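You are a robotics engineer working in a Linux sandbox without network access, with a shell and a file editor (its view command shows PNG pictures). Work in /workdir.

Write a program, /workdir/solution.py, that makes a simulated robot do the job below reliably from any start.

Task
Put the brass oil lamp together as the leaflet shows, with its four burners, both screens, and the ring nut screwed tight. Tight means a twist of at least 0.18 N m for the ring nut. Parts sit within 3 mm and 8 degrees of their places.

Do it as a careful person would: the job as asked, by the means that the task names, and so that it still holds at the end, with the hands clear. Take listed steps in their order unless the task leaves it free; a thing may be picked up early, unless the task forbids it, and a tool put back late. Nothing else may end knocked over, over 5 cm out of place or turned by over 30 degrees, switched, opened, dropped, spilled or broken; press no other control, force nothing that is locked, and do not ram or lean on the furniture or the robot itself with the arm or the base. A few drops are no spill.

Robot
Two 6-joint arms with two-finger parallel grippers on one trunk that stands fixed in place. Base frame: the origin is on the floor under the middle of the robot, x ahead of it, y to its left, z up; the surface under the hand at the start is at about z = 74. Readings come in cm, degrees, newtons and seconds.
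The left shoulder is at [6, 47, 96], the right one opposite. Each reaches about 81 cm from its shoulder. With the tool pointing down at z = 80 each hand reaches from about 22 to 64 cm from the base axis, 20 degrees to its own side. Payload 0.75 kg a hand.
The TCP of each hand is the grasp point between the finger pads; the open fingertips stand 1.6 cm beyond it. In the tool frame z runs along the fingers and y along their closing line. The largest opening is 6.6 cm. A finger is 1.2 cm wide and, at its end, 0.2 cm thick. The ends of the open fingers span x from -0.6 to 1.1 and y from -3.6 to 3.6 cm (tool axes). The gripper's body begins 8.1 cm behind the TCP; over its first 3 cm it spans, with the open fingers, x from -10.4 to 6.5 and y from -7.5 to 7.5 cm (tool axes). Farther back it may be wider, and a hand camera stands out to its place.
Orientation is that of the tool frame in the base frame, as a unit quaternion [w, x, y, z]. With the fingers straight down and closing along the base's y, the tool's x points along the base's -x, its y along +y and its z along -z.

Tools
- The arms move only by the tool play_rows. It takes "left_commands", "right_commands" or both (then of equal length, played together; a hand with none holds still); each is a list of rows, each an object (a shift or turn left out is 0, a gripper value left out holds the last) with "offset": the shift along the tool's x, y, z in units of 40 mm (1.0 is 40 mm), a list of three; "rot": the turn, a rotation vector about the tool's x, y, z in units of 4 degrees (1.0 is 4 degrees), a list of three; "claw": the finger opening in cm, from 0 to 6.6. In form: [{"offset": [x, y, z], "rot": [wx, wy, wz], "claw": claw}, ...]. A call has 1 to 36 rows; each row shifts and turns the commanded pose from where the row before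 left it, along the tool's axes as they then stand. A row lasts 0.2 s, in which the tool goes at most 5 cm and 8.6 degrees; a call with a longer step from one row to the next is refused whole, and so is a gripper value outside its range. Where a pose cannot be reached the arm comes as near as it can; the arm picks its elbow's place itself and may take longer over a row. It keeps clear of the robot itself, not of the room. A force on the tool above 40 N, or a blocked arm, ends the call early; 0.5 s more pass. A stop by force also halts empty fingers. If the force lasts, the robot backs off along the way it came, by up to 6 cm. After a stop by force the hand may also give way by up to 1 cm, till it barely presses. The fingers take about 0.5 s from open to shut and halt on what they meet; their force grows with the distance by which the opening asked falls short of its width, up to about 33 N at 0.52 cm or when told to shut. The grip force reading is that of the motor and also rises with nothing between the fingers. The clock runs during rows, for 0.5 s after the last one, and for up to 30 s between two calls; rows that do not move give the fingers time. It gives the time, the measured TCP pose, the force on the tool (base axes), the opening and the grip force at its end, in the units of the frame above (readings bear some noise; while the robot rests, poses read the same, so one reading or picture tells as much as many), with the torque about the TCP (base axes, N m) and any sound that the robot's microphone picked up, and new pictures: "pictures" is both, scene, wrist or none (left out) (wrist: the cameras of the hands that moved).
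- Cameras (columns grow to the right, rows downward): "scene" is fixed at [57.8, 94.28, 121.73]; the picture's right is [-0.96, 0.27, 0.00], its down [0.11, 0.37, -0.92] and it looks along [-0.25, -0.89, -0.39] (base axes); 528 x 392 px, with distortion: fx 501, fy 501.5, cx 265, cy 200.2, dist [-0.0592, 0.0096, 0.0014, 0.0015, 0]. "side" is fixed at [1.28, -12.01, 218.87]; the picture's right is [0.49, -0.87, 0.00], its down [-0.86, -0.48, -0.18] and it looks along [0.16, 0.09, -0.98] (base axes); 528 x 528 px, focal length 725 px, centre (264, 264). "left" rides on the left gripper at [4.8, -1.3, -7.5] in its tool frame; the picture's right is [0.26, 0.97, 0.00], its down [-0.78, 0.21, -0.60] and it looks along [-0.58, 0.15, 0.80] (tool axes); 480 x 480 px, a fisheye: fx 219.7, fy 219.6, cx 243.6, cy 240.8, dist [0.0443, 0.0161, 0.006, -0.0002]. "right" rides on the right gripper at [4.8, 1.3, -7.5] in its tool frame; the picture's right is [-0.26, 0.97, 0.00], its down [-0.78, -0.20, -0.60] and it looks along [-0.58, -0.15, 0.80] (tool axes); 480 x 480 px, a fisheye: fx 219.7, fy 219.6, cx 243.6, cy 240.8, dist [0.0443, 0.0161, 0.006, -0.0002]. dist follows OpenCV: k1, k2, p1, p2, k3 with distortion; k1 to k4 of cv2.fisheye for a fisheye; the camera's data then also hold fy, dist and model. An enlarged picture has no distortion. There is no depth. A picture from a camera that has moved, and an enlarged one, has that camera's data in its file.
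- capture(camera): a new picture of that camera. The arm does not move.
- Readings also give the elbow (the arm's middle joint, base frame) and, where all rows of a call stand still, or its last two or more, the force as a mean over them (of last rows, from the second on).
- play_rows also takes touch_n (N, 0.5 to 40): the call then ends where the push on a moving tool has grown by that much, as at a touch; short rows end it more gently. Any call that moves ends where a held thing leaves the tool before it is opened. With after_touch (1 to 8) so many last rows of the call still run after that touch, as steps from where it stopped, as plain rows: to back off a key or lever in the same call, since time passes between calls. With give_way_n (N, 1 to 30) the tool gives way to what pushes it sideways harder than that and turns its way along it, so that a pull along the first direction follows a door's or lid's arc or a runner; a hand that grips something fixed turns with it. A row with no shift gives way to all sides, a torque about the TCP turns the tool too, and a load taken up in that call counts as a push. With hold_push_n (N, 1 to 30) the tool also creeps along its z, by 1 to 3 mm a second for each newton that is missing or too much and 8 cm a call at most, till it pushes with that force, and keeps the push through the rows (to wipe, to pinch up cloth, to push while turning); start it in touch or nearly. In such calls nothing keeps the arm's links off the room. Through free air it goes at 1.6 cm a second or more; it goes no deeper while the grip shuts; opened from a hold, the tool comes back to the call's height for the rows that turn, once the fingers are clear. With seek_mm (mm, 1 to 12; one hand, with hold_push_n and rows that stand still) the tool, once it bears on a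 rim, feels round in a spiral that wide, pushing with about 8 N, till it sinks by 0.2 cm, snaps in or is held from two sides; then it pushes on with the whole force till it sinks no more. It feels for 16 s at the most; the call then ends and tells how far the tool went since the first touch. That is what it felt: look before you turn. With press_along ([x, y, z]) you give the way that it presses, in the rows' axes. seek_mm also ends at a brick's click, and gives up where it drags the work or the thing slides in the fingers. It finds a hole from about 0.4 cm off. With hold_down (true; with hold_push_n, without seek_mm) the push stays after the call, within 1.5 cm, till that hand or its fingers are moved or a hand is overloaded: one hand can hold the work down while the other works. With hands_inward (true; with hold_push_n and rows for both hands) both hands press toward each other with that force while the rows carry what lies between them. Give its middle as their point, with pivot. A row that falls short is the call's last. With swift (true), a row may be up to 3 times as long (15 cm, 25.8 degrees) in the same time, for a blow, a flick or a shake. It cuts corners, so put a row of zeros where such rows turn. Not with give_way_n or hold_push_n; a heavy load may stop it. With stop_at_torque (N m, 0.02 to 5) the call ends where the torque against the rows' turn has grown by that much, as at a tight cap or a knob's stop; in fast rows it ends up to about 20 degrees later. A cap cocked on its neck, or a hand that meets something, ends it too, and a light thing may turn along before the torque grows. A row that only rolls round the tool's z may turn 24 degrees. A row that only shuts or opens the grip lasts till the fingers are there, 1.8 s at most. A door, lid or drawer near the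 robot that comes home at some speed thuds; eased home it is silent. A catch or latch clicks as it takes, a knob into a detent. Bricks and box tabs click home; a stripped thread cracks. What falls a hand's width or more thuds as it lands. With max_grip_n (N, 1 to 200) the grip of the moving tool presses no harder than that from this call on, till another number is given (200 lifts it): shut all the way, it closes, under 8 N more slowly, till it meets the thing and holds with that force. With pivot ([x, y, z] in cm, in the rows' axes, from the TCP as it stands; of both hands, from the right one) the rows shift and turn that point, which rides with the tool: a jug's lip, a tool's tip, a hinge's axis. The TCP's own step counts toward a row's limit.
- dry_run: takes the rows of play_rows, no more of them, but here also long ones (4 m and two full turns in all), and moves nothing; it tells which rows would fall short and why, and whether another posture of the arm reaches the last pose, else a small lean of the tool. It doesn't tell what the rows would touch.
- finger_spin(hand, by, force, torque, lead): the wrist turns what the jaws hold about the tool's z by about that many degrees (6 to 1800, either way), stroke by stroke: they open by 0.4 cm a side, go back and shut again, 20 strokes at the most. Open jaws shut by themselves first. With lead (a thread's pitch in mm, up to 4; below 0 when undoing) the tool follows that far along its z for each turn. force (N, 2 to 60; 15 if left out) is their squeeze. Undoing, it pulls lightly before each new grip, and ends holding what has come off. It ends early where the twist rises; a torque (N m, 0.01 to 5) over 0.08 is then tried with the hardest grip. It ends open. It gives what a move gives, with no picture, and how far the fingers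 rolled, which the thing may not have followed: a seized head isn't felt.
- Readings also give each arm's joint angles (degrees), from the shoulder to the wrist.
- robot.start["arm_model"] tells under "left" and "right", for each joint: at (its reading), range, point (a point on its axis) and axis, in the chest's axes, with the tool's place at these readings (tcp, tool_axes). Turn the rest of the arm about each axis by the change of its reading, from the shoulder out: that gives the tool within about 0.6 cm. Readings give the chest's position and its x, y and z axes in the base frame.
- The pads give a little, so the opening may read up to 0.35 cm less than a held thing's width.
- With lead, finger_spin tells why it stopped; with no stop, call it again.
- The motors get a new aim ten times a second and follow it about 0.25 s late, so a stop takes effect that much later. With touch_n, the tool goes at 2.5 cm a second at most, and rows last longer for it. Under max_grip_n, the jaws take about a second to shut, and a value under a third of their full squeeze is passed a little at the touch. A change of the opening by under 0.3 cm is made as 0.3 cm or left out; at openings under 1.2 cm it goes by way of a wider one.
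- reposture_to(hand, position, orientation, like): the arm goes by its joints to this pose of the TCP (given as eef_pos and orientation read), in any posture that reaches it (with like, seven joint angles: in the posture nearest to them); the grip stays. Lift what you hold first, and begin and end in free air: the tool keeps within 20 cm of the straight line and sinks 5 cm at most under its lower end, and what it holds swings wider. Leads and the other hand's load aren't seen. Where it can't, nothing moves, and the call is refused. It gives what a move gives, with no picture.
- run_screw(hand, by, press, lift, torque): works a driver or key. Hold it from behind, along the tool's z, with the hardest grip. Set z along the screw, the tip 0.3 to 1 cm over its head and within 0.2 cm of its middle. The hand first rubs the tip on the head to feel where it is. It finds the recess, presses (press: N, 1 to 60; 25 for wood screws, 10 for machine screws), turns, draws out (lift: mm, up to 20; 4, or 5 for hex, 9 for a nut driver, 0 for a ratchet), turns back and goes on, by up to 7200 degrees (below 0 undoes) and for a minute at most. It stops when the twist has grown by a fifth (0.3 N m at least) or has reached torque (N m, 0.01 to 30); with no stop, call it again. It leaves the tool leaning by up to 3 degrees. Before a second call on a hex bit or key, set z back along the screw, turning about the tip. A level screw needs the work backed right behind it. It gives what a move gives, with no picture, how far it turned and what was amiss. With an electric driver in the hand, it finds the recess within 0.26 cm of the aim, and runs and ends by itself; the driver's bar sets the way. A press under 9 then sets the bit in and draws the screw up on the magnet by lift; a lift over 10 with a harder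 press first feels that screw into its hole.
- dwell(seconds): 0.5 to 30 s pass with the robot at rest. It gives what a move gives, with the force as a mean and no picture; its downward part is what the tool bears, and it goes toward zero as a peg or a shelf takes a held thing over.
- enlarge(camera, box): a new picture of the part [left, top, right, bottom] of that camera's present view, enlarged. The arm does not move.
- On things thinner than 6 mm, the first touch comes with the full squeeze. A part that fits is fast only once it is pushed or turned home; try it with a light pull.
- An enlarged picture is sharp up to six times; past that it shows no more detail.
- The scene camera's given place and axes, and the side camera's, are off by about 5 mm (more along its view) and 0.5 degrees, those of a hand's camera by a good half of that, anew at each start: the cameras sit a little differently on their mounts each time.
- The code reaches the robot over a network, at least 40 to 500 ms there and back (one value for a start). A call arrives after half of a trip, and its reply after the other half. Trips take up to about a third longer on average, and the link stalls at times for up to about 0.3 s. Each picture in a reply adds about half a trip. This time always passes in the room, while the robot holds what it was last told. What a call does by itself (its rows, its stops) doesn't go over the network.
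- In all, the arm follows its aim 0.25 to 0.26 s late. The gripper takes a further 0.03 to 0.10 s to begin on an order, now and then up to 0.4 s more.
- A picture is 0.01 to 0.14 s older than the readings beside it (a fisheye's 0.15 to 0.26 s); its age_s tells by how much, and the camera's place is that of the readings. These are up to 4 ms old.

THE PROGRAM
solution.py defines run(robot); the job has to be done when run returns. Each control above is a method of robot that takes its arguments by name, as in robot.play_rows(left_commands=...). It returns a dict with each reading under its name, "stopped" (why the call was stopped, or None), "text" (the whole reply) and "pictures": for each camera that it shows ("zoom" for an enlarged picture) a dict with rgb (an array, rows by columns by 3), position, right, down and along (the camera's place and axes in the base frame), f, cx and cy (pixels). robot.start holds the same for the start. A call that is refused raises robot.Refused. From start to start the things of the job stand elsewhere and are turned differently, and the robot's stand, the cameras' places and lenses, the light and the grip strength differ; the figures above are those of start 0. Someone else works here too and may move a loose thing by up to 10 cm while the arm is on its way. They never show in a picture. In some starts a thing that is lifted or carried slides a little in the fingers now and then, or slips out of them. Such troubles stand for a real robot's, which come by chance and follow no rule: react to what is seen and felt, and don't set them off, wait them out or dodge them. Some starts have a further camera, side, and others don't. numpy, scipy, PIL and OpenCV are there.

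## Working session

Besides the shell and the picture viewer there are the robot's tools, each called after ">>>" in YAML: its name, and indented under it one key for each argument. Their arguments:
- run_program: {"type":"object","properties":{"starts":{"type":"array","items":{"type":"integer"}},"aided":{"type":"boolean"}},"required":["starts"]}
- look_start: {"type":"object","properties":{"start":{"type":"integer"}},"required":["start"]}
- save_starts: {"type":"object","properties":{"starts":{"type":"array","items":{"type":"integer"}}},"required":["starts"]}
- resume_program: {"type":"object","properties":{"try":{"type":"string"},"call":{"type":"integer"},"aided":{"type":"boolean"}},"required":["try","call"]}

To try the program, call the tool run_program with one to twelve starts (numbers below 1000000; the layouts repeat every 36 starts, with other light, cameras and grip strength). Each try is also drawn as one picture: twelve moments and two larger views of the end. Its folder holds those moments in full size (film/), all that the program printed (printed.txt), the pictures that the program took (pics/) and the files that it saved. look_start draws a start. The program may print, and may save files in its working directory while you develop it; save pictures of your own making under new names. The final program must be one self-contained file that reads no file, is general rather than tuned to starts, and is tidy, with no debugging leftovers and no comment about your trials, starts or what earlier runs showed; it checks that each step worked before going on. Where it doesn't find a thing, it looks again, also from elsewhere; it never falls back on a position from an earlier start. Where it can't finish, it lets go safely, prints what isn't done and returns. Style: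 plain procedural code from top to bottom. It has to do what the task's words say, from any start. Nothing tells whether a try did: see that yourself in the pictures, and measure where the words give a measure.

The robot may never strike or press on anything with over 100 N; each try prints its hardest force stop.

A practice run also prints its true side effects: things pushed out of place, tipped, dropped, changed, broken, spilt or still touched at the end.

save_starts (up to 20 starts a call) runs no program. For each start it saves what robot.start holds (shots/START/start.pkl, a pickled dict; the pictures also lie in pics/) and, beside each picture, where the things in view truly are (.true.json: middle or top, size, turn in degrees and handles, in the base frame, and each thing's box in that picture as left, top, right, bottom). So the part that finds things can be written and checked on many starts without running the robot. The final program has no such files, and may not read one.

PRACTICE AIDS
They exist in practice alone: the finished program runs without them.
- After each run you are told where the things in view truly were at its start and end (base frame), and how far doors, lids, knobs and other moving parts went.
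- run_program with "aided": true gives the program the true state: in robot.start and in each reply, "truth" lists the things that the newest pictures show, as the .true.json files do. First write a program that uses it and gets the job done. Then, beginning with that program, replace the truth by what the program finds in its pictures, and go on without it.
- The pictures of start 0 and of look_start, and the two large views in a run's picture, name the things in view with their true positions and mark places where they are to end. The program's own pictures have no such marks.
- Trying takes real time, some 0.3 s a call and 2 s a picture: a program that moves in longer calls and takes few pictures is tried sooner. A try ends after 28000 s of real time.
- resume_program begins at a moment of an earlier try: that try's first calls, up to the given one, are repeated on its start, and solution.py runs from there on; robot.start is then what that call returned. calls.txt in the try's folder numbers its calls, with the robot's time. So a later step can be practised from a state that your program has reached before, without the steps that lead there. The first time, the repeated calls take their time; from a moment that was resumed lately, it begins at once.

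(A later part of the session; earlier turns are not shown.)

```bash
cd /workdir; cat src/c_vision.py src/e_survey.py
```

```text
# ---------------------------------------------------------------- pictures

def fisheye_radius(picture, angle):
    return angle * np.polyval([*picture["dist"][::-1], 1], angle ** 2)


def pixels(picture, points):
    """Where points given in the camera's frame show in the picture."""
    x, y, z = np.atleast_2d(points).T
    if picture.get("model") == "fisheye":
        radius = np.hypot(x, y) + 1e-12
        scale = fisheye_radius(picture, np.arctan2(radius, z)) / radius
    else:
        scale = 1 / np.maximum(z, 1e-2)
    return np.c_[picture["cx"] - 0.5 + picture["f"] * x * scale,
                 picture["cy"] - 0.5 + picture.get("fy", picture["f"]) * y * scale]


def rays(picture, places):
    """The directions, in the camera's frame, that places in the picture look along."""
    flat = (np.atleast_2d(places) + 0.5 - (picture["cx"], picture["cy"])) / picture["f"]
    if picture.get("model") != "fisheye":
        return unit(np.c_[flat, np.ones(len(flat))])
    angles = np.linspace(0, 1.5, 300)
    angle = np.interp(np.linalg.norm(flat, axis=1), fisheye_radius(picture, angles), angles)
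    return np.c_[unit(flat) * np.sin(angle)[:, None], np.cos(angle)]


def inside(picture, places, border=3):
    return ((places > border) & (places < np.array(picture["rgb"].shape[1::-1]) - 1 - border)).all(1)


def step(value, softness):
    return 0.5 + 0.5 * np.tanh(value / softness / 2)


def prepared(picture, hand):
    """The picture with a soft mask for each material."""
    smooth = cv2.GaussianBlur(picture["rgb"].astype(np.float32), (0, 0), 0.8)
    red, green, blue = np.moveaxis(smooth, 2, 0)
    yellow, ruddy = np.log(((red + green) / 2 + 4) / (blue + 4)), np.log((red + 4) / (green + 4))
    brass = step(yellow - 1.7 * ruddy - 0.36, 0.04) * step(ruddy + 0.04, 0.02) * step(yellow - 0.45, 0.04)
    shine = step(red - 238, 5) * step(green - 205, 8)
    leaf = step(-ruddy - 0.08, 0.02) * step(yellow - 0.05, 0.03)
    return {**picture, "hand": hand, "smooth": smooth, "brass": np.maximum(brass, shine), "green": leaf,
            "screen": np.maximum(leaf, brass), "wick": step(0.24 - yellow, 0.03) * step(green - 70, 6),
            "copper": step(ruddy - 0.47, 0.03) * (1 - brass), "wood": step(ruddy - 0.29, 0.02) * (1 - brass),
            "paper": step(blue - 105, 8) * step(yellow - 0.02, 0.02) * step(0.3 - yellow, 0.02),
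            "dark": step(0.62 - yellow - green / 180, 0.04) * step(72 - green, 6) * (1 - leaf),
            "table": step(yellow - 0.24, 0.03) * step(ruddy - 0.05, 0.02) * step(0.3 - ruddy, 0.02) * (1 - brass)}


def wide_picture(robot, hand):
    return prepared(robot.capture(camera=hand)["pictures"][hand], hand)


def close_picture(robot, hand, points, margin):
    """An enlarged picture of points in the room and the margin round them, or None if they are out of view."""
    lens, seen = ARMS[hand]["lens"], apply(inverse(pose_of("camera " + hand)), np.atleast_2d(points))
    seen = seen[unit(seen)[:, 2] > 0.55]
    if not len(seen):
        return None
    places = pixels(lens, seen)
    low, high = places.min(0), places.max(0)
    half = int(np.clip((high - low).max() / 2 + margin * lens["f"] / length(seen.mean(0)), 40, 170))
    u, v = np.clip((low + high) / 2, half, np.array(lens["rgb"].shape[1::-1]) - half).astype(int).tolist()
    reply = robot.enlarge(camera=hand, box=[u - half, v - half, u + half, v + half])
    return prepared(reply["pictures"]["zoom"], hand)


# ---------------------------------------------------------------- fitting shapes to pictures

def facing(shape, eye):
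    return ((eye - shape["centres"]) * shape["normals"]).sum(1) > 0


def covered(shape, pose, points, gap=0.12):
    """Which points, in the camera's frame, lie more than a gap behind the shape at that pose."""
    result = np.zeros(len(points), bool)
    directions, middle = unit(points), apply(pose, shape["middle"])
    near = np.nonzero(np.linalg.norm(np.cross(directions, middle), axis=1) < shape["radius"])[0]
    if not len(near):
        return result
    front = facing(shape, inverse(pose)[:3, 3])
    quads, normals = apply(pose, shape["vertices"])[shape["faces"][front]], shape["normals"][front] @ pose[:3, :3].T
    sides = np.cross(np.roll(quads, -1, 1), quads).reshape(-1, 3).astype(np.float32)
    face, ray = np.nonzero((sides @ directions[near].T.astype(np.float32) >= -1e-6).reshape(-1, 4, len(near)).all(1))
    ray = near[ray]
    depth = (normals[face] * quads[face, 0]).sum(1) / np.minimum((normals[face] * directions[ray]).sum(1), -1e-9)
    result[ray[(depth > 0) & (depth < np.linalg.norm(points[ray], axis=1) - gap)]] = True
    return result


def in_view(picture, without=()):
    """Shape, pose in the camera's frame and colour of all that may hide something from a picture's camera."""
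    view, hand = inverse(pose_of("camera " + picture["hand"])), picture["hand"]
    bodies = [(SHAPES[kind(name)], view @ pose_of(name), COLOURS.get(kind(name), "brass"))
              for name in things() if name not in without and name != "leaflet"]
    other = fingers(ARMS[OTHER[hand]]["width"], FINGER) + [block(*box) for box in HAND_BOXES]
    return bodies + [(mesh(*fingers(ARMS[hand]["width"], FINGER)), view @ pose_of(hand), "dark"),
                     (mesh(*other), view @ pose_of(OTHER[hand]), "dark")]


def outline(picture, shape, pose, colour, bodies):
    """Points on the shape's visible edges, the way each edge faces, and whether it stands out from the rest."""
    front = facing(shape, inverse(pose)[:3, 3])[shape["beside"]]
    rim = front[:, 0] != front[:, 1]
    chosen = np.nonzero(rim | (front[:, 0] & shape["sharp"]))[0]
    ends = apply(pose, shape["vertices"])[shape["edges"][chosen]]
    spans = np.linalg.norm(np.cross(unit(ends[:, 0]), unit(ends[:, 1])), axis=1) * picture["f"]
    marks = np.r_[0, np.cumsum(spans)]
    along = np.arange(1, marks[-1], 3.0)
    edge = np.searchsorted(marks, along) - 1
    points = ends[edge, 0] + (ends[edge, 1] - ends[edge, 0]) * ((along - marks[edge]) / spans[edge])[:, None]
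    kept = np.nonzero(inside(picture, pixels(picture, points)))[0]
    kept = kept[::1 + len(kept) // 500]
    edge, points = edge[kept], points[kept]
    outward = unit(np.cross(points, ends[edge, 1] - ends[edge, 0]))
    faces = shape["normals"][shape["beside"][chosen[edge]]].sum(1) @ pose[:3, :3].T
    outward *= np.sign((outward * faces).sum(1))[:, None]
    aside = outward * np.linalg.norm(points, axis=1, keepdims=True) * 4 / picture["f"]
    hidden = covered(shape, pose, points)
    alone = rim[chosen[edge]] & ~covered(shape, pose, points + aside, -99)
    for body, place, material in bodies:
        hidden |= covered(body, place, np.r_[points + aside, points - aside], 0.05).reshape(2, -1).any(0)
        if material == colour:
            alone &= ~covered(body, place, points + aside, -99)
    normals = unit(pixels(picture, points + aside / 100) - pixels(picture, points))
    return apply(inverse(pose), points[~hidden]), normals[~hidden], alone[~hidden]


def nearest_edges(picture, places, normals, alone, colour, blur):
    """How far along each normal the picture's edge lies, and how much that can be trusted."""
    reach = int(3 * blur + 3)
    steps = np.arange(-reach - 3, reach + 4)
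    u, v = ((places[:, k, None] + normals[:, k, None] * steps).astype(np.float32) for k in (0, 1))
    colours, mask = (cv2.remap(picture[layer], u, v, cv2.INTER_LINEAR, borderMode=cv2.BORDER_REPLICATE)
                     for layer in ("smooth", colour))
    red, green, blue = np.moveaxis(colours[:, 4:-2] - colours[:, 2:-4], 2, 0)
    slope = np.sqrt((red + green + blue) ** 2 / 9 + 3 * ((red + green) / 2 - blue) ** 2 + 3 * (red - green) ** 2)
    before, here, after = slope[:, :-2], slope[:, 1:-1], slope[:, 2:]
    offsets = steps[4:-4] + np.clip(0.5 * (before - after) / np.minimum(before - 2 * here + after, -1e-6), -0.5, 0.5)
    within, beyond = mask[:, 1:-7], mask[:, 7:-1]
    likely = np.where(alone[:, None], (0.15 + 0.85 * within) * (1 - 0.7 * beyond),
                      0.5 * (0.15 + 0.85 * np.maximum(within, beyond)))
    weights = (likely * (here >= before) * (here > after) * here ** 2 / (here ** 2 + 144)
               * np.exp(-0.5 * (offsets / blur) ** 2))
    total = weights.sum(1)
    return (weights * offsets).sum(1) / (total + 1e-9), total / (total + 0.15)


def silhouette(picture, shape, pose, shrink=1):
    canvas = np.zeros(np.array(picture["rgb"].shape[:2]) // shrink, np.uint8)
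    vertices = apply(pose, shape["vertices"])
    faces = shape["faces"][facing(shape, inverse(pose)[:3, 3])]
    places = np.clip((pixels(picture, vertices) + 0.5) / shrink - 0.5, -2000, 2000)
    for quad in np.round(places * 8).astype(np.int32)[faces[(vertices[faces, 2] > 0.3).all(1)]]:
        cv2.fillConvexPoly(canvas, quad, 1, shift=3)
    return canvas


def evidence(picture, colour, bodies, depth):
    """A small map: 1 for the colour, -1 for other colours, 0 where something known explains or hides it."""
    size = tuple(np.array(picture["rgb"].shape[1::-1]) // 3)
    result = cv2.resize(2 * picture[colour] - 1, size, interpolation=cv2.INTER_AREA)
    for shape, pose, material in bodies:
        if material == colour or material != "wood" and length(apply(pose, shape["middle"])) < depth + 5:
            result[silhouette(picture, shape, pose, 3) > 0] = 0
    return result


def best_shift(picture, signs, shape, pose, reach):
    """The shift in pixels, up to reach, that lays the shape best on a map of evidence, and how well it lies."""
    body = silhouette(picture, shape, pose, 3).astype(np.float32)
    ring = cv2.dilate(body, np.ones((5, 5), np.uint8)) - body
    if body.sum() < 4 or ring.sum() < 4:
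        return np.zeros(2), 0.0
    reach = int(reach / 3) + 1
    scores = cv2.matchTemplate(np.pad(signs, reach), body / body.sum() - ring / ring.sum(), cv2.TM_CCORR) / 2
    v, u = np.unravel_index(scores.argmax(), scores.shape)
    return 3.0 * (np.array([u, v]) - reach), float(scores.max())


def relation(name, hand):
    """How the filter's unknowns shift and turn a thing as a hand's camera sees it."""
    origin, axes = pose_of(name)[:3, 3], pose_of("camera " + hand)[:3, :3]
    return np.kron(np.eye(2), axes.T) @ (sensitivity(name, origin) - sensitivity("camera " + hand, origin))


def model_error(points, origin):
    """The covariance of what a fit gets wrong however sharp the picture: shapes and edges are not exact."""
    centre = points.mean(0)
    error = np.diag(np.square([0.012 + 0.0006 * length(centre)] * 3 + [0.002 + 0.012 / length(points.std(0))] * 3))
    error[:3, :3] += 0.004 ** 2 * np.outer(centre, centre)
    lever = np.eye(6)
    lever[:3, 3:] = np.cross(np.eye(3), origin - centre).T
    return lever @ error @ lever.T


def fit(picture, name):
    """Fit a part's or the own fingers' outline to a picture, from what the filter believes. None if too little shows."""
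    if name in HANDS:
        shape, colour, bodies = mesh(*fingers(ARMS[name]["width"], FINGER)), "dark", []
    else:
        shape, colour, bodies = SHAPES[kind(name)], COLOURS.get(kind(name), "brass"), in_view(picture, [name, *LOST])
    if kind(name) == "burner":
        picture = {**picture, colour: np.maximum(picture[colour], picture["wick"])}
    start, matrix = inverse(pose_of("camera " + picture["hand"])) @ pose_of(name), relation(name, picture["hand"])
    prior, twist, blur = matrix @ COVARIANCE @ matrix.T, np.zeros(6), None
    for round_ in range(14):
        pose = nudged(start, twist)
        if round_ in (0, 1, 4, 8, 12):
            local, normals, alone = outline(picture, shape, pose, colour, bodies)
            if name in HANDS:
                local, normals, alone = (values[alone & (local[:, 2] > -2.5)] for values in (local, normals, alone))
            if len(local) < 15:
                return None
        points = apply(pose, local)
        places = pixels(picture, points)
        slopes = np.stack([((pixels(picture, points + e) - places) * normals).sum(1) for e in np.eye(3) * 1e-3], 1) * 1e3
        slopes = np.c_[slopes, np.cross(points - pose[:3, 3], slopes)]
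        if kind(name) in ROUND:
            slopes[:, 3:] -= np.outer(slopes[:, 3:] @ start[:3, 2], start[:3, 2])
        if blur is None:
            doubt = np.sqrt(np.percentile(((slopes @ prior) * slopes).sum(1), 85))
            blur, shift = np.clip(doubt, 4, 10), np.zeros(2)
            if doubt > 5 and name not in HANDS:
                signs = evidence(picture, colour, bodies, length(points.mean(0)))
                shift = best_shift(picture, signs, shape, pose, min(3.5 * doubt, 180))[0]
            offsets, trust = normals @ shift, np.ones(len(places))
        else:
            offsets, trust = nearest_edges(picture, places, normals, alone, colour, blur)
            blur = max(1.5, blur * 0.82)
        noise = (0.7 * blur / 1.5) ** 2 + (0.012 * picture["f"] / points[:, 2]) ** 2
        weights = trust / noise * min(0.2, 25 / len(places))
        swell = 0.3 + 0.015 * picture["f"] / points[:, 2]   # the whole outline may lie that much farther out
        weighed = slopes * weights[:, None]
        weighed -= np.outer(weights * swell, swell @ weighed) / (1 + weights @ swell ** 2)
        information, pull = weighed.T @ slopes, weighed.T @ (offsets + slopes @ twist)
        error = model_error(points, pose[:3, 3])
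        push = np.linalg.solve(np.eye(6) + information @ (prior + error), pull)
        twist = (prior + error) @ push
    u, v = np.clip(places - 3 * normals, 0, np.array(picture["rgb"].shape[1::-1]) - 1).round().astype(int).T
    damping = np.linalg.inv(np.eye(6) + information @ error)
    return {"sensitivity": matrix, "information": damping @ information, "pull": damping @ pull, "places": places,
            "edges": float(np.average(trust, weights=0.3 + alone)), "filled": float(picture[colour][v, u].mean()),
            "surprise": float(np.sqrt(max(push @ twist, 0)))}


def sound(result, surprise=4.5):
    return (result is not None and result["surprise"] < surprise and result["filled"] > 0.55
            and result["edges"] > min(0.5, 0.36 + 0.07 * result["surprise"]))


def observe(picture, name, surprise=4.5):
    """Refine a thing's pose from a picture. True if it is where it was thought to be, None if it doesn't show."""
    result = None if picture is None else fit(picture, name)
    if sound(result, surprise):
        believe(result)
    return None if result is None else sound(result, surprise)


def doubt_about(name, hand):
    """How far off a thing may be from where a hand's camera expects it."""
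    matrix = relation(name, hand)[:3]
    return float(np.sqrt(np.linalg.eigvalsh(matrix @ COVARIANCE @ matrix.T)[-1]))


def look(robot, hand, name, surprise=4.5):
    points = apply(pose_of(name), SHAPES[kind(name)]["cloud"])
    return observe(close_picture(robot, hand, points, 0.6 + 2.5 * doubt_about(name, hand)), name, surprise)


def showing(hand, name):
    """The share of a thing that a hand's camera has in clear view."""
    picture = {"hand": hand}
    points = apply(inverse(pose_of("camera " + hand)) @ pose_of(name), SHAPES[kind(name)]["cloud"][::8])
    clear = unit(points)[:, 2] > 0.6
    for shape, pose, _ in in_view(picture, [name]):
        clear &= ~covered(shape, pose, points)
    return clear.mean()


# ---------------------------------------------------------------- finding the parts

COUNTS = {"foot": 1, "dish": 1, "font": 1, "bracket": 1, "stem": 1, "nut": 1, "spacer": 1, "lid": 1,
          "burner": 4, "screen": 2}
LEANS = {"stem": (0, 82), "spacer": (0, 90), "nut": (0, 101), "burner": (0, 90)}   # degrees, as a part can rest
SYMMETRY = {"font": 90, "bracket": 180, "nut": 180, "screen": 180}
STATIONS = [(30, 42, 106, 0, 10), (36, 13, 106, -10, 15), (50, 33, 107, -105, 25), (44, 26, 108, 35, 10),
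            (31, 22, 105, -60, 0), (52, 45, 105, -40, 15)]
LOST = set()   # things that are not where they were last seen
VIEWS = []     # wide pictures, each with the readings it was taken at


def missing(kinds=COUNTS):
    return [k for k in kinds if sum(kind(name) == k and name not in LOST for name in things()) < COUNTS[k]]


def resting(part, lean, yaw, place):
    """The pose of a part that rests on the table, or a screen in its holder, with its bulk over a place."""
    axes = rot_z(np.radians(yaw)) @ rot_x(np.radians(lean))
    height = TABLE + 0.6 * (part == "screen" and lean == 0) - (SHAPES[part]["vertices"] @ axes[2]).min()
    return frame((*(place[:2] - (axes @ SHAPES[part]["cloud"].mean(0))[:2]), height), axes)


def on_table(name, pose, shift):
    """Believe a thing to rest at a pose, give or take a shift."""
    upright = pose[2, 2] > 0.9
    lean = 2 if kind(name) == "screen" else 0.1 if upright else 4
    spin = 0.1 if upright and kind(name) not in SYMMETRY else min(10, 15 * shift)
    put(name, None, pose, spread(shift, shift, 0.02 if upright else 0.08, lean, lean, spin))


def ground_point(picture, place, height):
    camera = pose_of("camera " + picture["hand"])
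    ray = camera[:3, :3] @ rays(picture, place)[0]
    return camera[:3, 3] + ray * (height - camera[2, 3]) / min(ray[2], -0.05)


def identify(picture, direction, colour, kinds):
    """Try the missing kinds of part on a patch of colour, and take the one that fits."""
    view, centre = inverse(pose_of("camera " + picture["hand"])), pixels(picture, direction)[0]
    depth = length(apply(view, ground_point(picture, centre, TABLE + 2)))
    signs, guesses = evidence(picture, colour, in_view(picture, LOST), depth - 10), []
    for part in kinds:
        shape = SHAPES[part]
        for lean in LEANS.get(part, (0,)):
            tried = []
            for yaw in range(0, 360 if lean else SYMMETRY.get(part, 1), 20 if lean else 10):
                height, place = apply(resting(part, lean, yaw, np.zeros(2)), shape["cloud"].mean(0))[2], centre
                for limit in (70, 20):
                    pose = resting(part, lean, yaw, ground_point(picture, place, height))
                    shift, score = best_shift(picture, signs, shape, view @ pose, limit)
                    place = place + shift
                    if score < 0.3:
                        break
                tried.append((score, part, resting(part, lean, yaw, ground_point(picture, place, height))))
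            guesses.append(max(tried, key=lambda guess: guess[0]))
    best = (0, None, None, None)
    for score, part, pose in sorted(guesses, key=lambda guess: -guess[0])[:3]:
        if score > 0.5 and all(length(pose_of(name)[:2, 3] - pose[:2, 3]) > 2.5
                               for name in things() if name not in LOST and kind(name) in COUNTS):
            on_table(part + " guess", pose, 0.4)
            result = fit(picture, part + " guess") if showing(picture["hand"], part + " guess") > 0.7 else None
            del NODES[part + " guess"]
            if sound(result) and result["edges"] > 0.6 and result["edges"] + score > max(1.3, best[0]):
                best = (result["edges"] + score, part, pose, result)
    _, part, pose, result = best
    if part is None:
        return
    names = [part] if COUNTS[part] == 1 else ["%s %d" % (part, i + 1) for i in range(COUNTS[part])]
    name = min((n for n in names if n in LOST or n not in NODES),
               key=lambda n: length(pose_of(n)[:3, 3] - pose[:3, 3]) if n in NODES else 12)
    on_table(name, pose, 6)
    result["sensitivity"] = relation(name, picture["hand"])
    believe(result)
    LOST.discard(name)


def discover(robot, hand, wide):
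    """Take a closer look at each patch of a part's colour that no known thing explains."""
    for colour, mask in (("brass", "brass"), ("copper", "copper"), ("screen", "green")):
        kinds = [part for part in COUNTS if COLOURS.get(part, "brass") == colour]
        _, labels, stats, centres = cv2.connectedComponentsWithStats(
            cv2.morphologyEx((wide[mask] > 0.5).astype(np.uint8), cv2.MORPH_CLOSE, np.ones((3, 3), np.uint8)))
        for label in 1 + np.argsort(-stats[1:, 4]):
            patch = (labels == label).astype(np.uint8)
            ring = cv2.dilate(patch, np.ones((9, 9), np.uint8)) > patch
            for _ in range(3):
                free = patch.copy()
                if not missing(kinds) or free.sum() < 15 or (wide["table"] + wide["wood"])[ring].mean() < 0.3:
                    break
                for shape, pose, material in in_view(wide, LOST):
                    if material != "wood":
                        free[cv2.dilate(silhouette(wide, shape, pose), np.ones((5, 5), np.uint8)) > 0] = 0
                places = np.argwhere(free)[:, ::-1]
                if len(places) < max(15, patch.sum() / 20):
                    break
                centre, known = np.median(places, axis=0), len(things()) - len(LOST)
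                point = ground_point(wide, centre, TABLE + 1.5)
                if point[0] < STAND_FRONT or length(point - pose_of("camera " + hand)[:3, 3]) > 62:
                    break
                edge = [ground_point(wide, place, TABLE + 1.5) for place in places[::1 + len(places) // 60]]
                picture = close_picture(robot, hand, edge, 2.0)
                if picture is not None:
                    identify(picture, rays(wide, centre)[0], colour, missing(kinds))
                if len(things()) - len(LOST) == known:
                    break


def loose_things():
    return [name for name in things() if kind(name) in COUNTS and NODES[name]["parent"] is None]


def scan(robot, hand, limit=6):
    """From where the hand is, look at known things, which calibrates the arm, and then for missing ones."""
    wide, eye = wide_picture(robot, hand), pose_of("camera " + hand)[:3, 3]
    VIEWS.append((wide, ARMS[hand]["joints"]))
    near = [name for name in loose_things() if name not in LOST and length(pose_of(name)[:3, 3] - eye) < 58]
    near = [name for name in near if showing(hand, name) > 0.75]
    for name in sorted(near, key=lambda name: -SHAPES[kind(name)]["radius"])[:limit]:
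        if look(robot, hand, name) is False:
            on_table(name, pose_of(name), 1.5)
            if look(robot, hand, name) is False:
                LOST.add(name)
    discover(robot, hand, wide)


def seen_as(points, layer):
    """How much points in the room have a colour in each wide picture; NaN where it doesn't show them."""
    values = []
    for wide, joints in VIEWS:
        hand = wide["hand"]
        seen = apply(inverse(forward(hand, joints + ARMS[hand]["offsets"]) @ NODES["camera " + hand]["pose"]), points)
        u, v = np.clip(pixels(wide, seen), 0, np.array(wide["rgb"].shape[1::-1]) - 1).round().astype(int).T
        values.append(np.where((unit(seen)[:, 2] > 0.5) & (wide["dark"][v, u] < 0.5), wide[layer][v, u], np.nan))
    return np.array(values)


def best_pose(poses, within, around, layer):
    """Of some poses, the one at which points within a thing have its colour and points around it have not."""
    points = np.r_[within, around]
    signs = np.r_[np.ones(len(within)), -np.ones(len(around))]
    values = seen_as(np.concatenate([apply(pose, points) for pose in poses]), layer) - 0.35
    return poses[(np.nansum(values, 0).reshape(len(poses), -1) @ signs).argmax()]


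def find_furniture():
    """The table's near edge, the leaflet and the holder are only kept clear of; wide pictures place them well enough."""
    strips = [(x, seen_as(np.array([(x, y, TABLE) for y in range(-30, 31, 2)]), "table")) for x in range(16, 44)]
    edge = next((x for x, seen in strips if np.nansum(seen - 0.4) > 10), 40)
    put("table", None, frame((edge, 0, TABLE)), np.zeros(6))
    board = np.array([(0.68 * z, y, z) for z in (1, 3, 8, 16, 24) for y in np.linspace(-20, 20, 9)])
    beside = np.array([(x, y, 0) for x in (-1, -3) for y in np.linspace(-20, 20, 9)]
                      + [(0.68 * z, y, z) for z in (2, 6, 10, 14, 18) for y in (-23, 23)])
    pose = frame((62, 0, TABLE))
    for size in (3, 0.6):
        steps = np.arange(-6, 7) * size
        pose = best_pose([nudged(pose, spread(x, 2 * y, 0, 0, 0, 2.5 * a)) for x in steps for y in steps for a in steps],
                         board, beside, "paper")
    put("leaflet", None, pose, np.zeros(6))
    top = np.array([(x, y, 1.7) for x in np.linspace(-5, 5, 4) for y in np.linspace(-8.5, 8.5, 6)])
    beside = np.array([(x, y, 0) for x in (-7, 7) for y in np.linspace(-8, 8, 5)]
                      + [(x, y, 0) for x in np.linspace(-5, 5, 4) for y in (-10.5, 10.5)])
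    screens = [pose_of(name) for name in things() if kind(name) == "screen"]
    pose = frame((*np.mean(screens, 0)[:2, 3], TABLE))
    pose = best_pose([pose @ turned(a) @ frame((0, -5.7, 0)) for a in range(0, 360, 2)], top, beside, "wood")
    put("holder", None, pose, np.zeros(6))


def search(robot, kinds=COUNTS, least=0):
    """Look from one station after another till nothing of these kinds is missing."""
    for number, numbers in enumerate(STATIONS):
        for hand in HANDS:
            if number >= least and not missing(kinds):
                return
            if not held(hand):
                park(robot, OTHER[hand])
                travel(robot, hand, station(hand, *numbers), OPEN)
                scan(robot, hand)
    if missing(kinds):
        raise Trouble("not found: " + ", ".join(missing(kinds)))


def survey(robot):
    for hand in HANDS:
        tool = pose_of(hand)
        must(follow(robot, hand, [lifted(hand, ARMS[hand]["joints"], h) for h in
                                  np.linspace(0, max(0, 106 - tool[2, 3]), 6)], 16))
        park(robot, hand)
        take_command(robot, hand)
        for width in (2.0, OPEN):
            jaws(robot, hand, width)
            observe(close_picture(robot, hand, pose_of(hand)[:3, 3], 5), hand)
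    search(robot, least=3)
    find_furniture()
```

```bash
cd /workdir; cat src/f_plan.py src/g_handle.py
```

```text
# ---------------------------------------------------------------- choosing grips and places

PAD = np.array([0.39, 0, 1.1])        # the middle between the pads, in the tool frame
ROLLING_PAD = np.array([0, 0, 0.4])   # a place between the pads that stays put when the wrist rolls
# For each part: the height on its axis at which it is gripped, its width there, and the tilt of the tool that suits it.
GRIPS = {"foot": (6.5, 0.78, 55), "stem": (1.9, 3.58, 55), "dish": (1.7, 2.8, 50), "font": (4.0, 4.4, 35),
         "lid": (0.95, 4.8, 30), "bracket": (1.0, 2.4, 30), "spacer": (1.45, 2.78, 35), "burner": (2.0, 1.6, 30),
         "screen": (4.6, 0.4, 20), "nut": (3.9, 4.23, 0)}
SEATS = {"stem": 2.55, "dish": 7.05, "font": 9.48, "lid": 13.66, "bracket": 15.46, "spacer": 16.96, "nut": 19.66}
SOCKET, SLOT = frame((SOCKET_RADIUS, 0, 2.0)), frame((SLOT_RADIUS, 0, 0.3))
YAWS = range(0, 360, 15)


def upright(pose):
    return pose[2, 2] > 0.9


def opening(name):
    return min(OPEN, GRIPS[kind(name)][1] + 2)


def grips(name, part):
    """Poses of the tool, its jaws level, that take a part at a pose, each with what speaks against it."""
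    height, _, best = GRIPS[kind(name)]
    along, azimuths, askew, tilts = 0, (0, 180), [0], range(-45, 70, 5)
    if not upright(part):
        along, best = heading(part[:3, 2]), None
        askew = [-50, -25, 0, 25, 50] if kind(name) == "nut" else [0]
    elif kind(name) in ("screen", "nut"):
        along = heading(part[:3, 1])
    elif kind(name) == "bracket":
        along, askew = heading(part[:3, 0]), [-30, -15, 0, 15, 30]
    else:
        azimuths, tilts = YAWS, range(0, 70, 5)
    for azimuth in azimuths:
        for turn in askew:
            for tilt in tilts:
                axes = pointing(along + azimuth + turn, tilt)
                pad = ROLLING_PAD if kind(name) == "nut" and tilt == best else PAD
                cost = (turn / 20) ** 2 + (0 if best is None else ((tilt - best) / 30) ** 2)
                yield cost, frame(apply(part, (0, 0, height)) - axes @ pad, axes)


def posture_cost(hand, tool, rise):
    """How strained the arm is at a pose and some way above it."""
    postures = [joints_for(hand, raised(tool, height)) for height in (0, rise)]
    if postures[0] is None or postures[1] is None or np.abs(postures[0] - postures[1]).max() > 1.2:
        return np.inf
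    return 2 * sum(strain(q) for q in postures)


def crowding(hand, tool, width, points):
    gaps = np.array([hand_distance(tool, width, points), clearance(hand, joints_for(hand, tool), width, points)])
    return np.inf if gaps.min() < 0.25 else float((np.maximum(0, 2.5 - gaps) ** 2).sum() / 2 + 20 * max(0, 0.7 - gaps.min()))


def around(name, part):
    """What a hand has to keep clear of when it holds a part at a pose: not what lies just under the part."""
    points, (height, width, _) = obstacles(without=[name]), GRIPS[kind(name)]
    own = SHAPES[kind(name)]["cloud"]
    points = np.r_[points, apply(part, own[own[:, 2] > height + 4])]
    offsets = points - apply(part, (0, 0, height))
    return points[(np.hypot(offsets[:, 0], offsets[:, 1]) > width / 2 + 2.5) | (offsets[:, 2] > -0.6)]


def goal_pose(goal):
    return pose_of(goal["parent"]) @ goal["pose"]


def best_goal(name, hand, grip, goals, memory):
    """The cost and the goal at which a part with this pose in the tool is put most easily."""
    ranked, best, ungrip = [], (np.inf, None), inverse(grip)
    for goal in goals:
        tool = goal_pose(goal) @ ungrip
        if kind(name) == "nut" and goal["parent"] and angle_between(grip[:3, 2], np.array([0, 0, -1])) > 4:
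            continue
        key = (hand, (np.round(tool * 50) + 0.0).tobytes())
        if key not in memory:
            memory[key] = [posture_cost(hand, tool, goal["rise"] + 3), None]
        ranked.append((goal["cost"] + memory[key][0], key, tool, goal))
    for cost, key, tool, goal in sorted(ranked, key=lambda entry: entry[0]):
        if cost >= best[0]:
            break
        if memory[key][1] is None:
            place = goal_pose(goal)[:3, 3].round(1).tobytes()
            if place not in memory:
                memory[place] = around(name, goal_pose(goal))
            memory[key][1] = crowding(hand, tool, GRIPS[kind(name)][1] + 0.8, memory[place])
        best = min(best, (cost + memory[key][1], goal), key=lambda entry: entry[0])
    return best


def plan(name, goals, part=None):
    """The cost, the hand and the part's pose in its tool with which a part gets to one of the goals most easily."""
    part = pose_of(name) if part is None else part
    points, memory, best = around(name, part), {}, (np.inf, None, None)
    ranked = [(cost + posture_cost(hand, tool, 7), hand, tool) for cost, tool in grips(name, part) for hand in HANDS]
    for cost, hand, tool in sorted(ranked, key=lambda entry: entry[0]):
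        if cost + min(goal["cost"] for goal in goals) >= best[0]:
            break
        cost += crowding(hand, tool, opening(name), points)
        if cost < best[0]:
            grip = inverse(tool) @ part
            best = min(best, (cost + best_goal(name, hand, grip, goals, memory)[0], hand, grip), key=lambda e: e[0])
    return best


def goal(parent, pose, rise, cost=0.0):
    """A pose in the parent's frame that a part reaches by coming straight down from a rise above it."""
    return {"parent": parent, "pose": pose, "rise": rise, "cost": cost}


def on_rod(part, yaw, cost=0.0):
    return goal("foot", raised(turned(yaw), SEATS[part]), ROD_TOP - SEATS[part], cost)


def imagine_lamp(site, yaw, without=()):
    """For planning, let the lamp stand at a site, all but its screens on, the bracket at a yaw. Gives what undoes it."""
    foot = frame(site, pose_of("foot")[:3, :3])
    poses = {"foot": foot, **{part: foot @ on_rod(part, yaw + 45 * (part == "font"))["pose"] for part in SEATS}}
    poses.update({"burner %d" % (k + 1): poses["font"] @ turned(90 * k) @ SOCKET for k in range(4)})
    before = {name: NODES[name] for name in poses if name not in without}
    NODES.update({name: {**node, "parent": None, "pose": poses[name]} for name, node in before.items()})
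    return before


def screens_cost(site, yaw):
    """How hard it will be to set the screens with the lamp at a site and its bracket at a yaw."""
    before = imagine_lamp(site, yaw)
    slots = [[goal("bracket", turned(end) @ SLOT @ turned(turn), 1.1) for turn in (0, 180)] for end in (0, 180)]
    cost = sum(min(20, plan(name, goals)[0]) for goals in slots for name in ("screen 1", "screen 2")) / 2
    NODES.update(before)
    return cost


def bracket_cost(yaw):
    direct = plan("bracket", [on_rod("bracket", yaw + turn) for turn in (0, 180)])[0]
    return min(10, direct) / 2 + screens_cost(pose_of("foot")[:3, 3], yaw)


def seats(name):
    """The goals that a part has on the lamp."""
    part = kind(name)
    if part in ("burner", "screen"):
        parent, count, place, yaws = ("font", 4, SOCKET, YAWS) if part == "burner" else ("bracket", 2, SLOT, (0, 180))
        taken = [NODES[other]["pose"][:3, 3] for other in things() if NODES[other]["parent"] == parent and other != name]
        holes = [turned(360 * k / count) @ place for k in range(count)]
        return [goal(parent, hole @ turned(yaw), 1.1) for hole in holes for yaw in yaws
                if all(length(hole[:3, 3] - other) > 2 for other in taken)]
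    if part == "font":
        costs = np.array([bracket_cost(yaw + 45) for yaw in range(0, 180, 15)]).reshape(2, 6).min(0)
        return [on_rod(part, yaw, costs[yaw % 90 // 15]) for yaw in YAWS]
    if part == "bracket":
        yaws = heading(NODES["font"]["pose"][:3, 0]) + np.array([45, 135])
        costs = [screens_cost(pose_of("foot")[:3, 3], yaw) for yaw in yaws]
        return [on_rod(part, yaw + turn, cost) for yaw, cost in zip(yaws, costs) for turn in (0, 180)]
    return [on_rod(part, yaw) for yaw in YAWS]


def table_places(radius):
    """A grid of places on which a radius is well on the table, and their distances from the two shoulders."""
    places = np.array([(x, y, TABLE) for x in np.arange(pose_of("table")[0, 3] + radius + 1.5, 58, 1.5)
                       for y in np.arange(-60, 61, 1.5)])
    return places, np.array([np.hypot(*(places - SHOULDER[hand])[:, :2].T) for hand in HANDS])


def from_track(points, start, ends):
    """For each straight track from a start to one of the ends, how far points lie beside it or ahead of it."""
    offsets, ways = (points - start)[:, :2], (ends - start)[:, :2]
    shares = offsets @ ways.T / ((ways ** 2).sum(1) + 1e-9)
    distances = np.linalg.norm(offsets[:, None] - np.clip(shares, 0, 1)[..., None] * ways, axis=2)
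    return np.where(shares > 0, distances, 99)


def spread_out(places, costs, spacing, count):
    """The numbers of the cheapest places that lie some way apart."""
    chosen, costs = [], costs.copy()
    while len(chosen) < count and costs.min() < 60:
        chosen.append(costs.argmin())
        costs[np.linalg.norm(places - places[chosen[-1]], axis=1) < spacing] = np.inf
    return chosen


def lamp_site():
    """Where to slide the foot so that both arms reach it, one from straight above, and the parts that are in the way."""
    foot = pose_of("foot")[:3, 3]
    places, reaches = table_places(6.2)
    places, reaches = np.r_[[foot], places], np.c_[[length((foot - SHOULDER[hand])[:2]) for hand in HANDS], reaches]
    costs = (np.maximum(0, [(reaches.min(0) - 49.5) / 1.0, (reaches.max(0) - 62) / 3, (31 - places[:, 0]) / 3]) ** 2).sum(0)
    costs[1:] += 3
    blocking = {}
    for name in set(things()) - {"foot"}:
        points = cloud_of(name)[::4]
        room = np.linalg.norm(points[:, None, :2] - places[:, :2], axis=2).min(0)
        late = kind(name) not in ("stem", "dish", "holder")   # taken when the dish already hangs over the table
        blocking[name] = (room < (9.5 if late else 6.5)) | (from_track(points, foot, places).min(0) < 7.2)
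        moving = {"holder": 99, "leaflet": 99, "screen": 99, "burner": 3, "nut": 3}.get(kind(name), 2)
        costs += np.where(blocking[name], moving, (np.maximum(0, (13 if late else 8) - room) / 2.5) ** 2)
    best = (np.inf, 0)
    for i in spread_out(places, costs, 2.5, 10):
        if costs[i] < best[0]:
            best = min(best, (costs[i] + min(screens_cost(places[i], yaw) for yaw in range(0, 180, 30)), i))
    site, blockers = places[best[1]], [name for name in blocking if blocking[name][best[1]]]
    for name in set(loose_things()) - {"foot", "stem", "dish", "screen 1", "screen 2", *blockers}:
        if length(pose_of(name)[:3, 3] - site) < 22:
            before = imagine_lamp(site, 0, [name, "bracket"])
            if plan(name, [goal(None, pose_of(name), 1)])[0] > 10:
                blockers.append(name)
            NODES.update(before)
    return site, sorted(blockers, key=lambda name: length(pose_of(name)[:3, 3] - foot))


def stopovers(name, site, onward=()):
    """Goals on the table, clear of the lamp's way to its site, at which a part can be taken anew for onward goals."""
    part, foot, goals = kind(name), pose_of("foot")[:3, 3], []
    radius = np.linalg.norm(SHAPES[part]["vertices"][:, :2], axis=1).max()
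    places, reaches = table_places(radius)
    points = obstacles(without=[name])
    room = np.array([np.hypot(*(points - place)[:, :2].T).min() for place in places]) - radius
    to_lamp = np.minimum(from_track(places, foot, np.array([site]))[:, 0] + 5, np.linalg.norm(places - site, axis=1))
    costs = (np.maximum(0, [(5 - room) / 2, (reaches.min(0) - 52) / 4, (36 - reaches.min(0)) / 3, (27 - places[:, 0]) / 3,
                            (radius + (9 if onward else 15) - to_lamp) / 1.5]) ** 2).sum(0)
    costs += reaches.max(0) / (12 if onward else 30) + 99 * (room < 1.2)
    for i in spread_out(places, costs, 6, 14):
        for yaw in range(0, 180, 30) if part == "bracket" else [0]:
            further = plan(name, onward, resting(part, 0, yaw, places[i]))[0] if onward else 0
            if not upright(pose_of(name)):
                further = min(further, 15)
            if further < np.inf:
                goals += [goal(None, resting(part, 0, yaw + turn, places[i]), 1, costs[i] + further)
                          for turn in ((0, 180) if part == "bracket" else range(0, 360, 20))]
        if not upright(pose_of(name)):   # at worst it is only turned, to lie across the arm's direction
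            away = heading(min((places[i] - SHOULDER[hand] for hand in HANDS), key=length))
            goals += [goal(None, resting(part, LEANS[part][1], away + turn, places[i]), 1, costs[i] + 35)
                      for turn in (0, 180)]
    return goals


def next_goals(name):
    """A part's seats, and stopovers too where the direct way is awkward."""
    goals = seats(name)
    if kind(name) == "screen" or plan(name, goals)[0] < min(goal["cost"] for goal in goals) + 7:
        return goals
    return goals + stopovers(name, pose_of("foot")[:3, 3], goals)


# ---------------------------------------------------------------- taking and putting

SLIDE = spread(0.03, 0.005, 0.03, 0.1, 0.7, 0.1)   # how a part may shift between the pads from one look to the next


def find_again(robot, hand, name):
    """Look for a part that is not where it was: from here, and then from elsewhere."""
    LOST.add(name)
    scan(robot, hand)
    if name in LOST:
        search(robot, [kind(name)])


def still_there(robot, hand, name):
    """Look at a part on the table, and for it if it has been moved. True if it is about where it was."""
    expected = pose_of(name)
    on_table(name, expected, 0.7)
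    if not look(robot, hand, name, 3.2):
        find_again(robot, hand, name)
        return False
    return length(difference(pose_of(name), expected) * (1, 1, 1, 5, 5, 5)) < 1.5


def grasp(robot, name, goals):
    """Shut a hand on a part with a grip that suits one of the goals. Gives the hand."""
    def aim(distance):
        tool = pose_of(name) @ inverse(grip)
        return tool @ frame((0, 0, -distance)) if name == "foot" else raised(tool, distance)

    for _ in range(4):
        _, hand, grip = plan(name, goals)
        if hand is None:
            raise Trouble("no hand can take the " + name)
        park(robot, OTHER[hand])
        travel(robot, hand, reach(hand, aim(7)), opening(name))
        if still_there(robot, hand, name):
            break
    else:
        raise Trouble("the %s is never where it was seen" % name)
    for distance in (4.5, 2.5, 1.0):
        must(slide(robot, hand, aim(distance)))
        if distance < 4 and look(robot, hand, name) is False:
            raise Trouble("the %s is not between the fingers" % name)
    for _ in range(3):
        must(slide(robot, hand, aim(0.4)))
        must(slide(robot, hand, aim(0.05)))
        if length(apply(aim(0), PAD) - apply(pose_of(hand), PAD)) < 0.2:
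            break
        must(slide(robot, hand, aim(1.0)))
    jaws(robot, hand, 0)
    if abs(ARMS[hand]["width"] + 0.1 - GRIPS[kind(name)][1]) > 0.4:
        raise Trouble("the grip on the %s is amiss" % name)
    centred = inverse(pose_of(hand)) @ pose_of(name)
    centred[1, 3] -= apply(centred, (0, 0, GRIPS[kind(name)][0]))[1]
    put(name, hand, pose_of(hand) @ centred, spread(0.15, 0.04, 0.15, 0.8, 3, 3 if kind(name) in SYMMETRY else 0.8))
    return hand


def pick(robot, name, goals):
    hand = grasp(robot, name, goals)
    must(slide(robot, hand, raised(pose_of(hand), 4), 4))
    check_grip(robot, hand, name)
    return hand


def check_grip(robot, hand, name):
    """Measure how a part sits in the fingers."""
    for scale in (1, 6, 20):
        if ARMS[hand]["width"] < GRIPS[kind(name)][1] * 0.4:
            break
        loosen(name, scale * SLIDE)
        if look(robot, hand, name):
            return
    raise Trouble("the %s has slipped" % name)


def watch(robot, hand, point, sweep):
    """Bring the free hand's camera to see a point from the side, clear of the poses that the working hand will take."""
    worker, mount = OTHER[hand], NODES["camera " + hand]["pose"]
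    sight = heading(point - pose_of("camera " + worker)[:3, 3])
    body = mesh(*fingers(ARMS[worker]["width"], FINGER), *[block(*box) for box in HAND_BOXES])
    points = np.concatenate([obstacles(hand)] + [apply(tool, body["cloud"]) for tool in sweep])
    hiding = [(SHAPES[kind(name)], pose_of(name)) for name in things()] + [(body, sweep[0])]
    marks = point + np.array([(0, 0, z) for z in (0.1, 0.5, 1.0)])
    ranked, best = [], (np.inf, None)
    for azimuth in YAWS:
        for dip in (10, 25, 40):
            for distance in (19, 24, 30):
                axes, ray = pointing(azimuth, 65 - dip), pointing(azimuth, 90 - dip)[:, 2]
                q = joints_for(hand, frame(point - ray * distance - axes @ mount[:3, 3], axes))
                if q is not None:
                    ranked.append((2 * strain(q) + 5 * np.cos(np.radians(azimuth - sight)) ** 2 + distance / 10
                                   + ((dip - 22) / 30) ** 2 + 0.3 * np.abs(q - ARMS[hand]["joints"]).max(), q))
    for cost, q in sorted(ranked, key=lambda entry: entry[0]):
        if cost >= best[0]:
            break
        view = inverse(tool_at(hand, q) @ mount)
        hidden = np.any([covered(shape, view @ pose, apply(view, marks), 1.7) for shape, pose in hiding], 0).mean()
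        cost += 6 * hidden + (4 - min(4, clearance(hand, q, OPEN, points))) ** 2
        best = min(best, (cost, q), key=lambda entry: entry[0])
    if best[1] is not None:
        travel(robot, hand, best[1], OPEN)


def compare(robot, hand, name, parent, point):
    """With both cameras, measure round a point what a held part is to go onto, and the part. Tells which were seen."""
    loosen(name, SLIDE)
    seen = []
    for eye in (hand, OTHER[hand]):
        near = cloud_of(name)
        near = near[np.linalg.norm(near - apply(pose_of(name), (0, 0, 1)), axis=1) < 4]
        picture = close_picture(robot, eye, np.r_[near, [point, point - (0, 0, 2)]], 1.0)
        seen.append([bool(observe(picture, thing)) for thing in (parent, name)])
    return np.any(seen, 0)


def carry(robot, hand, name, goals):
    """Bring the held part over the easiest of its goals. Gives that goal."""
    target = best_goal(name, hand, NODES[name]["pose"], goals, {})[1]
    if target is None:
        raise Trouble("the %s can't be put down as it is held" % name)
    travel(robot, hand, reach(hand, holding(name, target, target["rise"] + 3)))
    check_grip(robot, hand, name)
    return target


def holding(name, target, height):
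    """The tool's pose at which the held part is a height above its goal."""
    return raised(goal_pose(target), height) @ inverse(NODES[name]["pose"])


def off_goal(name, target):
    return difference(pose_of(name), goal_pose(target))


def line_up(robot, hand, name, target):
    """Come down in steps till the part hangs just over its rod or hole. Errors are mended on the way down only."""
    parent, rise, limit = target["parent"], target["rise"], 0.05 if kind(name) == "screen" else 0.1
    loosen("foot", spread(0.4, 0.4, 0, 0, 0, 1))
    loosen(parent, spread(0, 0, 0, 0, 0, 2))
    look(robot, OTHER[hand], "foot")
    for attempt in range(6):
        for height in (1.3, 0.7, 0.35) if attempt else (3, 1.5, 0.8, 0.35):
            must(slide(robot, hand, holding(name, target, rise + height)))
            seen = compare(robot, hand, name, parent, raised(goal_pose(target), rise)[:3, 3])
        log("off", off_goal(name, target)[:3], np.degrees(off_goal(name, target)[3:]), seen)
        if all(seen) and length(off_goal(name, target)[:2]) < limit + 0.01 * attempt:
            return
    raise Trouble("the %s can't be lined up" % name)


def lower(robot, hand, name, target):
    """Lower a part that is lined up, looking on the way. False if it sticks."""
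    rise = target["rise"]
    first = max(0.0, rise - 1.5)
    for height in [rise - 0.6, *np.linspace(first, 0, int(first / 5) + 1 + (first > 0))]:
        r = must(slide(robot, hand, holding(name, target, height), 3, free=False))
        compare(robot, hand, name, target["parent"], pose_of(name)[:3, 3])
        off = off_goal(name, target)
        log("down", height, off[:3], np.degrees(off[3:]), r[hand + "_wrist_force"])
        if length(off[:2]) > 0.5 or off[2] > height + (0.9 if height else 0.45):
            return False
    return True


def place(robot, hand, name, goals):
    """Carry the held part to a goal, put it there and let go."""
    target = carry(robot, hand, name, goals)
    rise = target["rise"]
    if target["parent"] is None:
        for height in (2, 0.8, 0):
            must(slide(robot, hand, holding(name, target, height), 3, free=height > 0))
        return let_go(robot, hand, name, target)
    watch(robot, OTHER[hand], raised(goal_pose(target), rise)[:3, 3], [holding(name, target, h) for h in (rise, rise / 2, 0)])
    for _ in range(5):
        line_up(robot, hand, name, target)
        if lower(robot, hand, name, target):
            return let_go(robot, hand, name, target)
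        must(slide(robot, hand, raised(pose_of(hand), rise + 2 - off_goal(name, target)[2]), 3, free=False))
    raise Trouble("the %s doesn't go into its place" % name)


def let_go(robot, hand, name, target):
    jaws(robot, hand, min(OPEN, GRIPS[kind(name)][1] + 1))
    pose = goal_pose(target)
    pose = pose @ turned(heading((inverse(pose) @ pose_of(name))[:3, 0]))
    if target["parent"] is None:
        on_table(name, pose, 0.4)
    else:
        put(name, target["parent"], pose, spread(0.05, 0.05, 0.15, 1.5, 1.5, 3 if kind(name) in SYMMETRY else 0.1))
    must(slide(robot, hand, pose_of(hand) @ frame((0, 0, -4))))
    for eye in HANDS if target["parent"] else [hand]:
        look(robot, eye, name)
    log("rests", off_goal(name, target)[:3], np.degrees(off_goal(name, target)[3:]))


def check_foot(robot):
    """Look at the foot from just above its rod."""
    for _ in range(3):
        above = pose_of("foot")[:3, 3] + (0, 0, ROD_TOP + 6)
        tools = [(hand, frame(above, pointing(heading(above - SHOULDER[hand]), tilt))) for hand in HANDS for tilt in (25, 45)]
        hand, tool = min(tools, key=lambda entry: posture_cost(*entry, 1))
        park(robot, OTHER[hand])
        travel(robot, hand, reach(hand, tool), OPEN)
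        if still_there(robot, hand, "foot"):
            return
    raise Trouble("the foot is never where it was seen")


def slide_foot(robot, site):
    """The foot is more than a hand may lift, so it is drawn over the table by its rod."""
    target = goal(None, frame(site, pose_of("foot")[:3, :3]), 0)
    hand = grasp(robot, "foot", [target])
    tool = frame(pose_of(hand)[:3, 3] + (site - pose_of("foot")[:3, 3]) * (1, 1, 0), pose_of(hand)[:3, :3])
    must(slide(robot, hand, tool, 3, free=False))
    target["pose"] = frame((*pose_of("foot")[:2, 3], TABLE))
    let_go(robot, hand, "foot", target)
```

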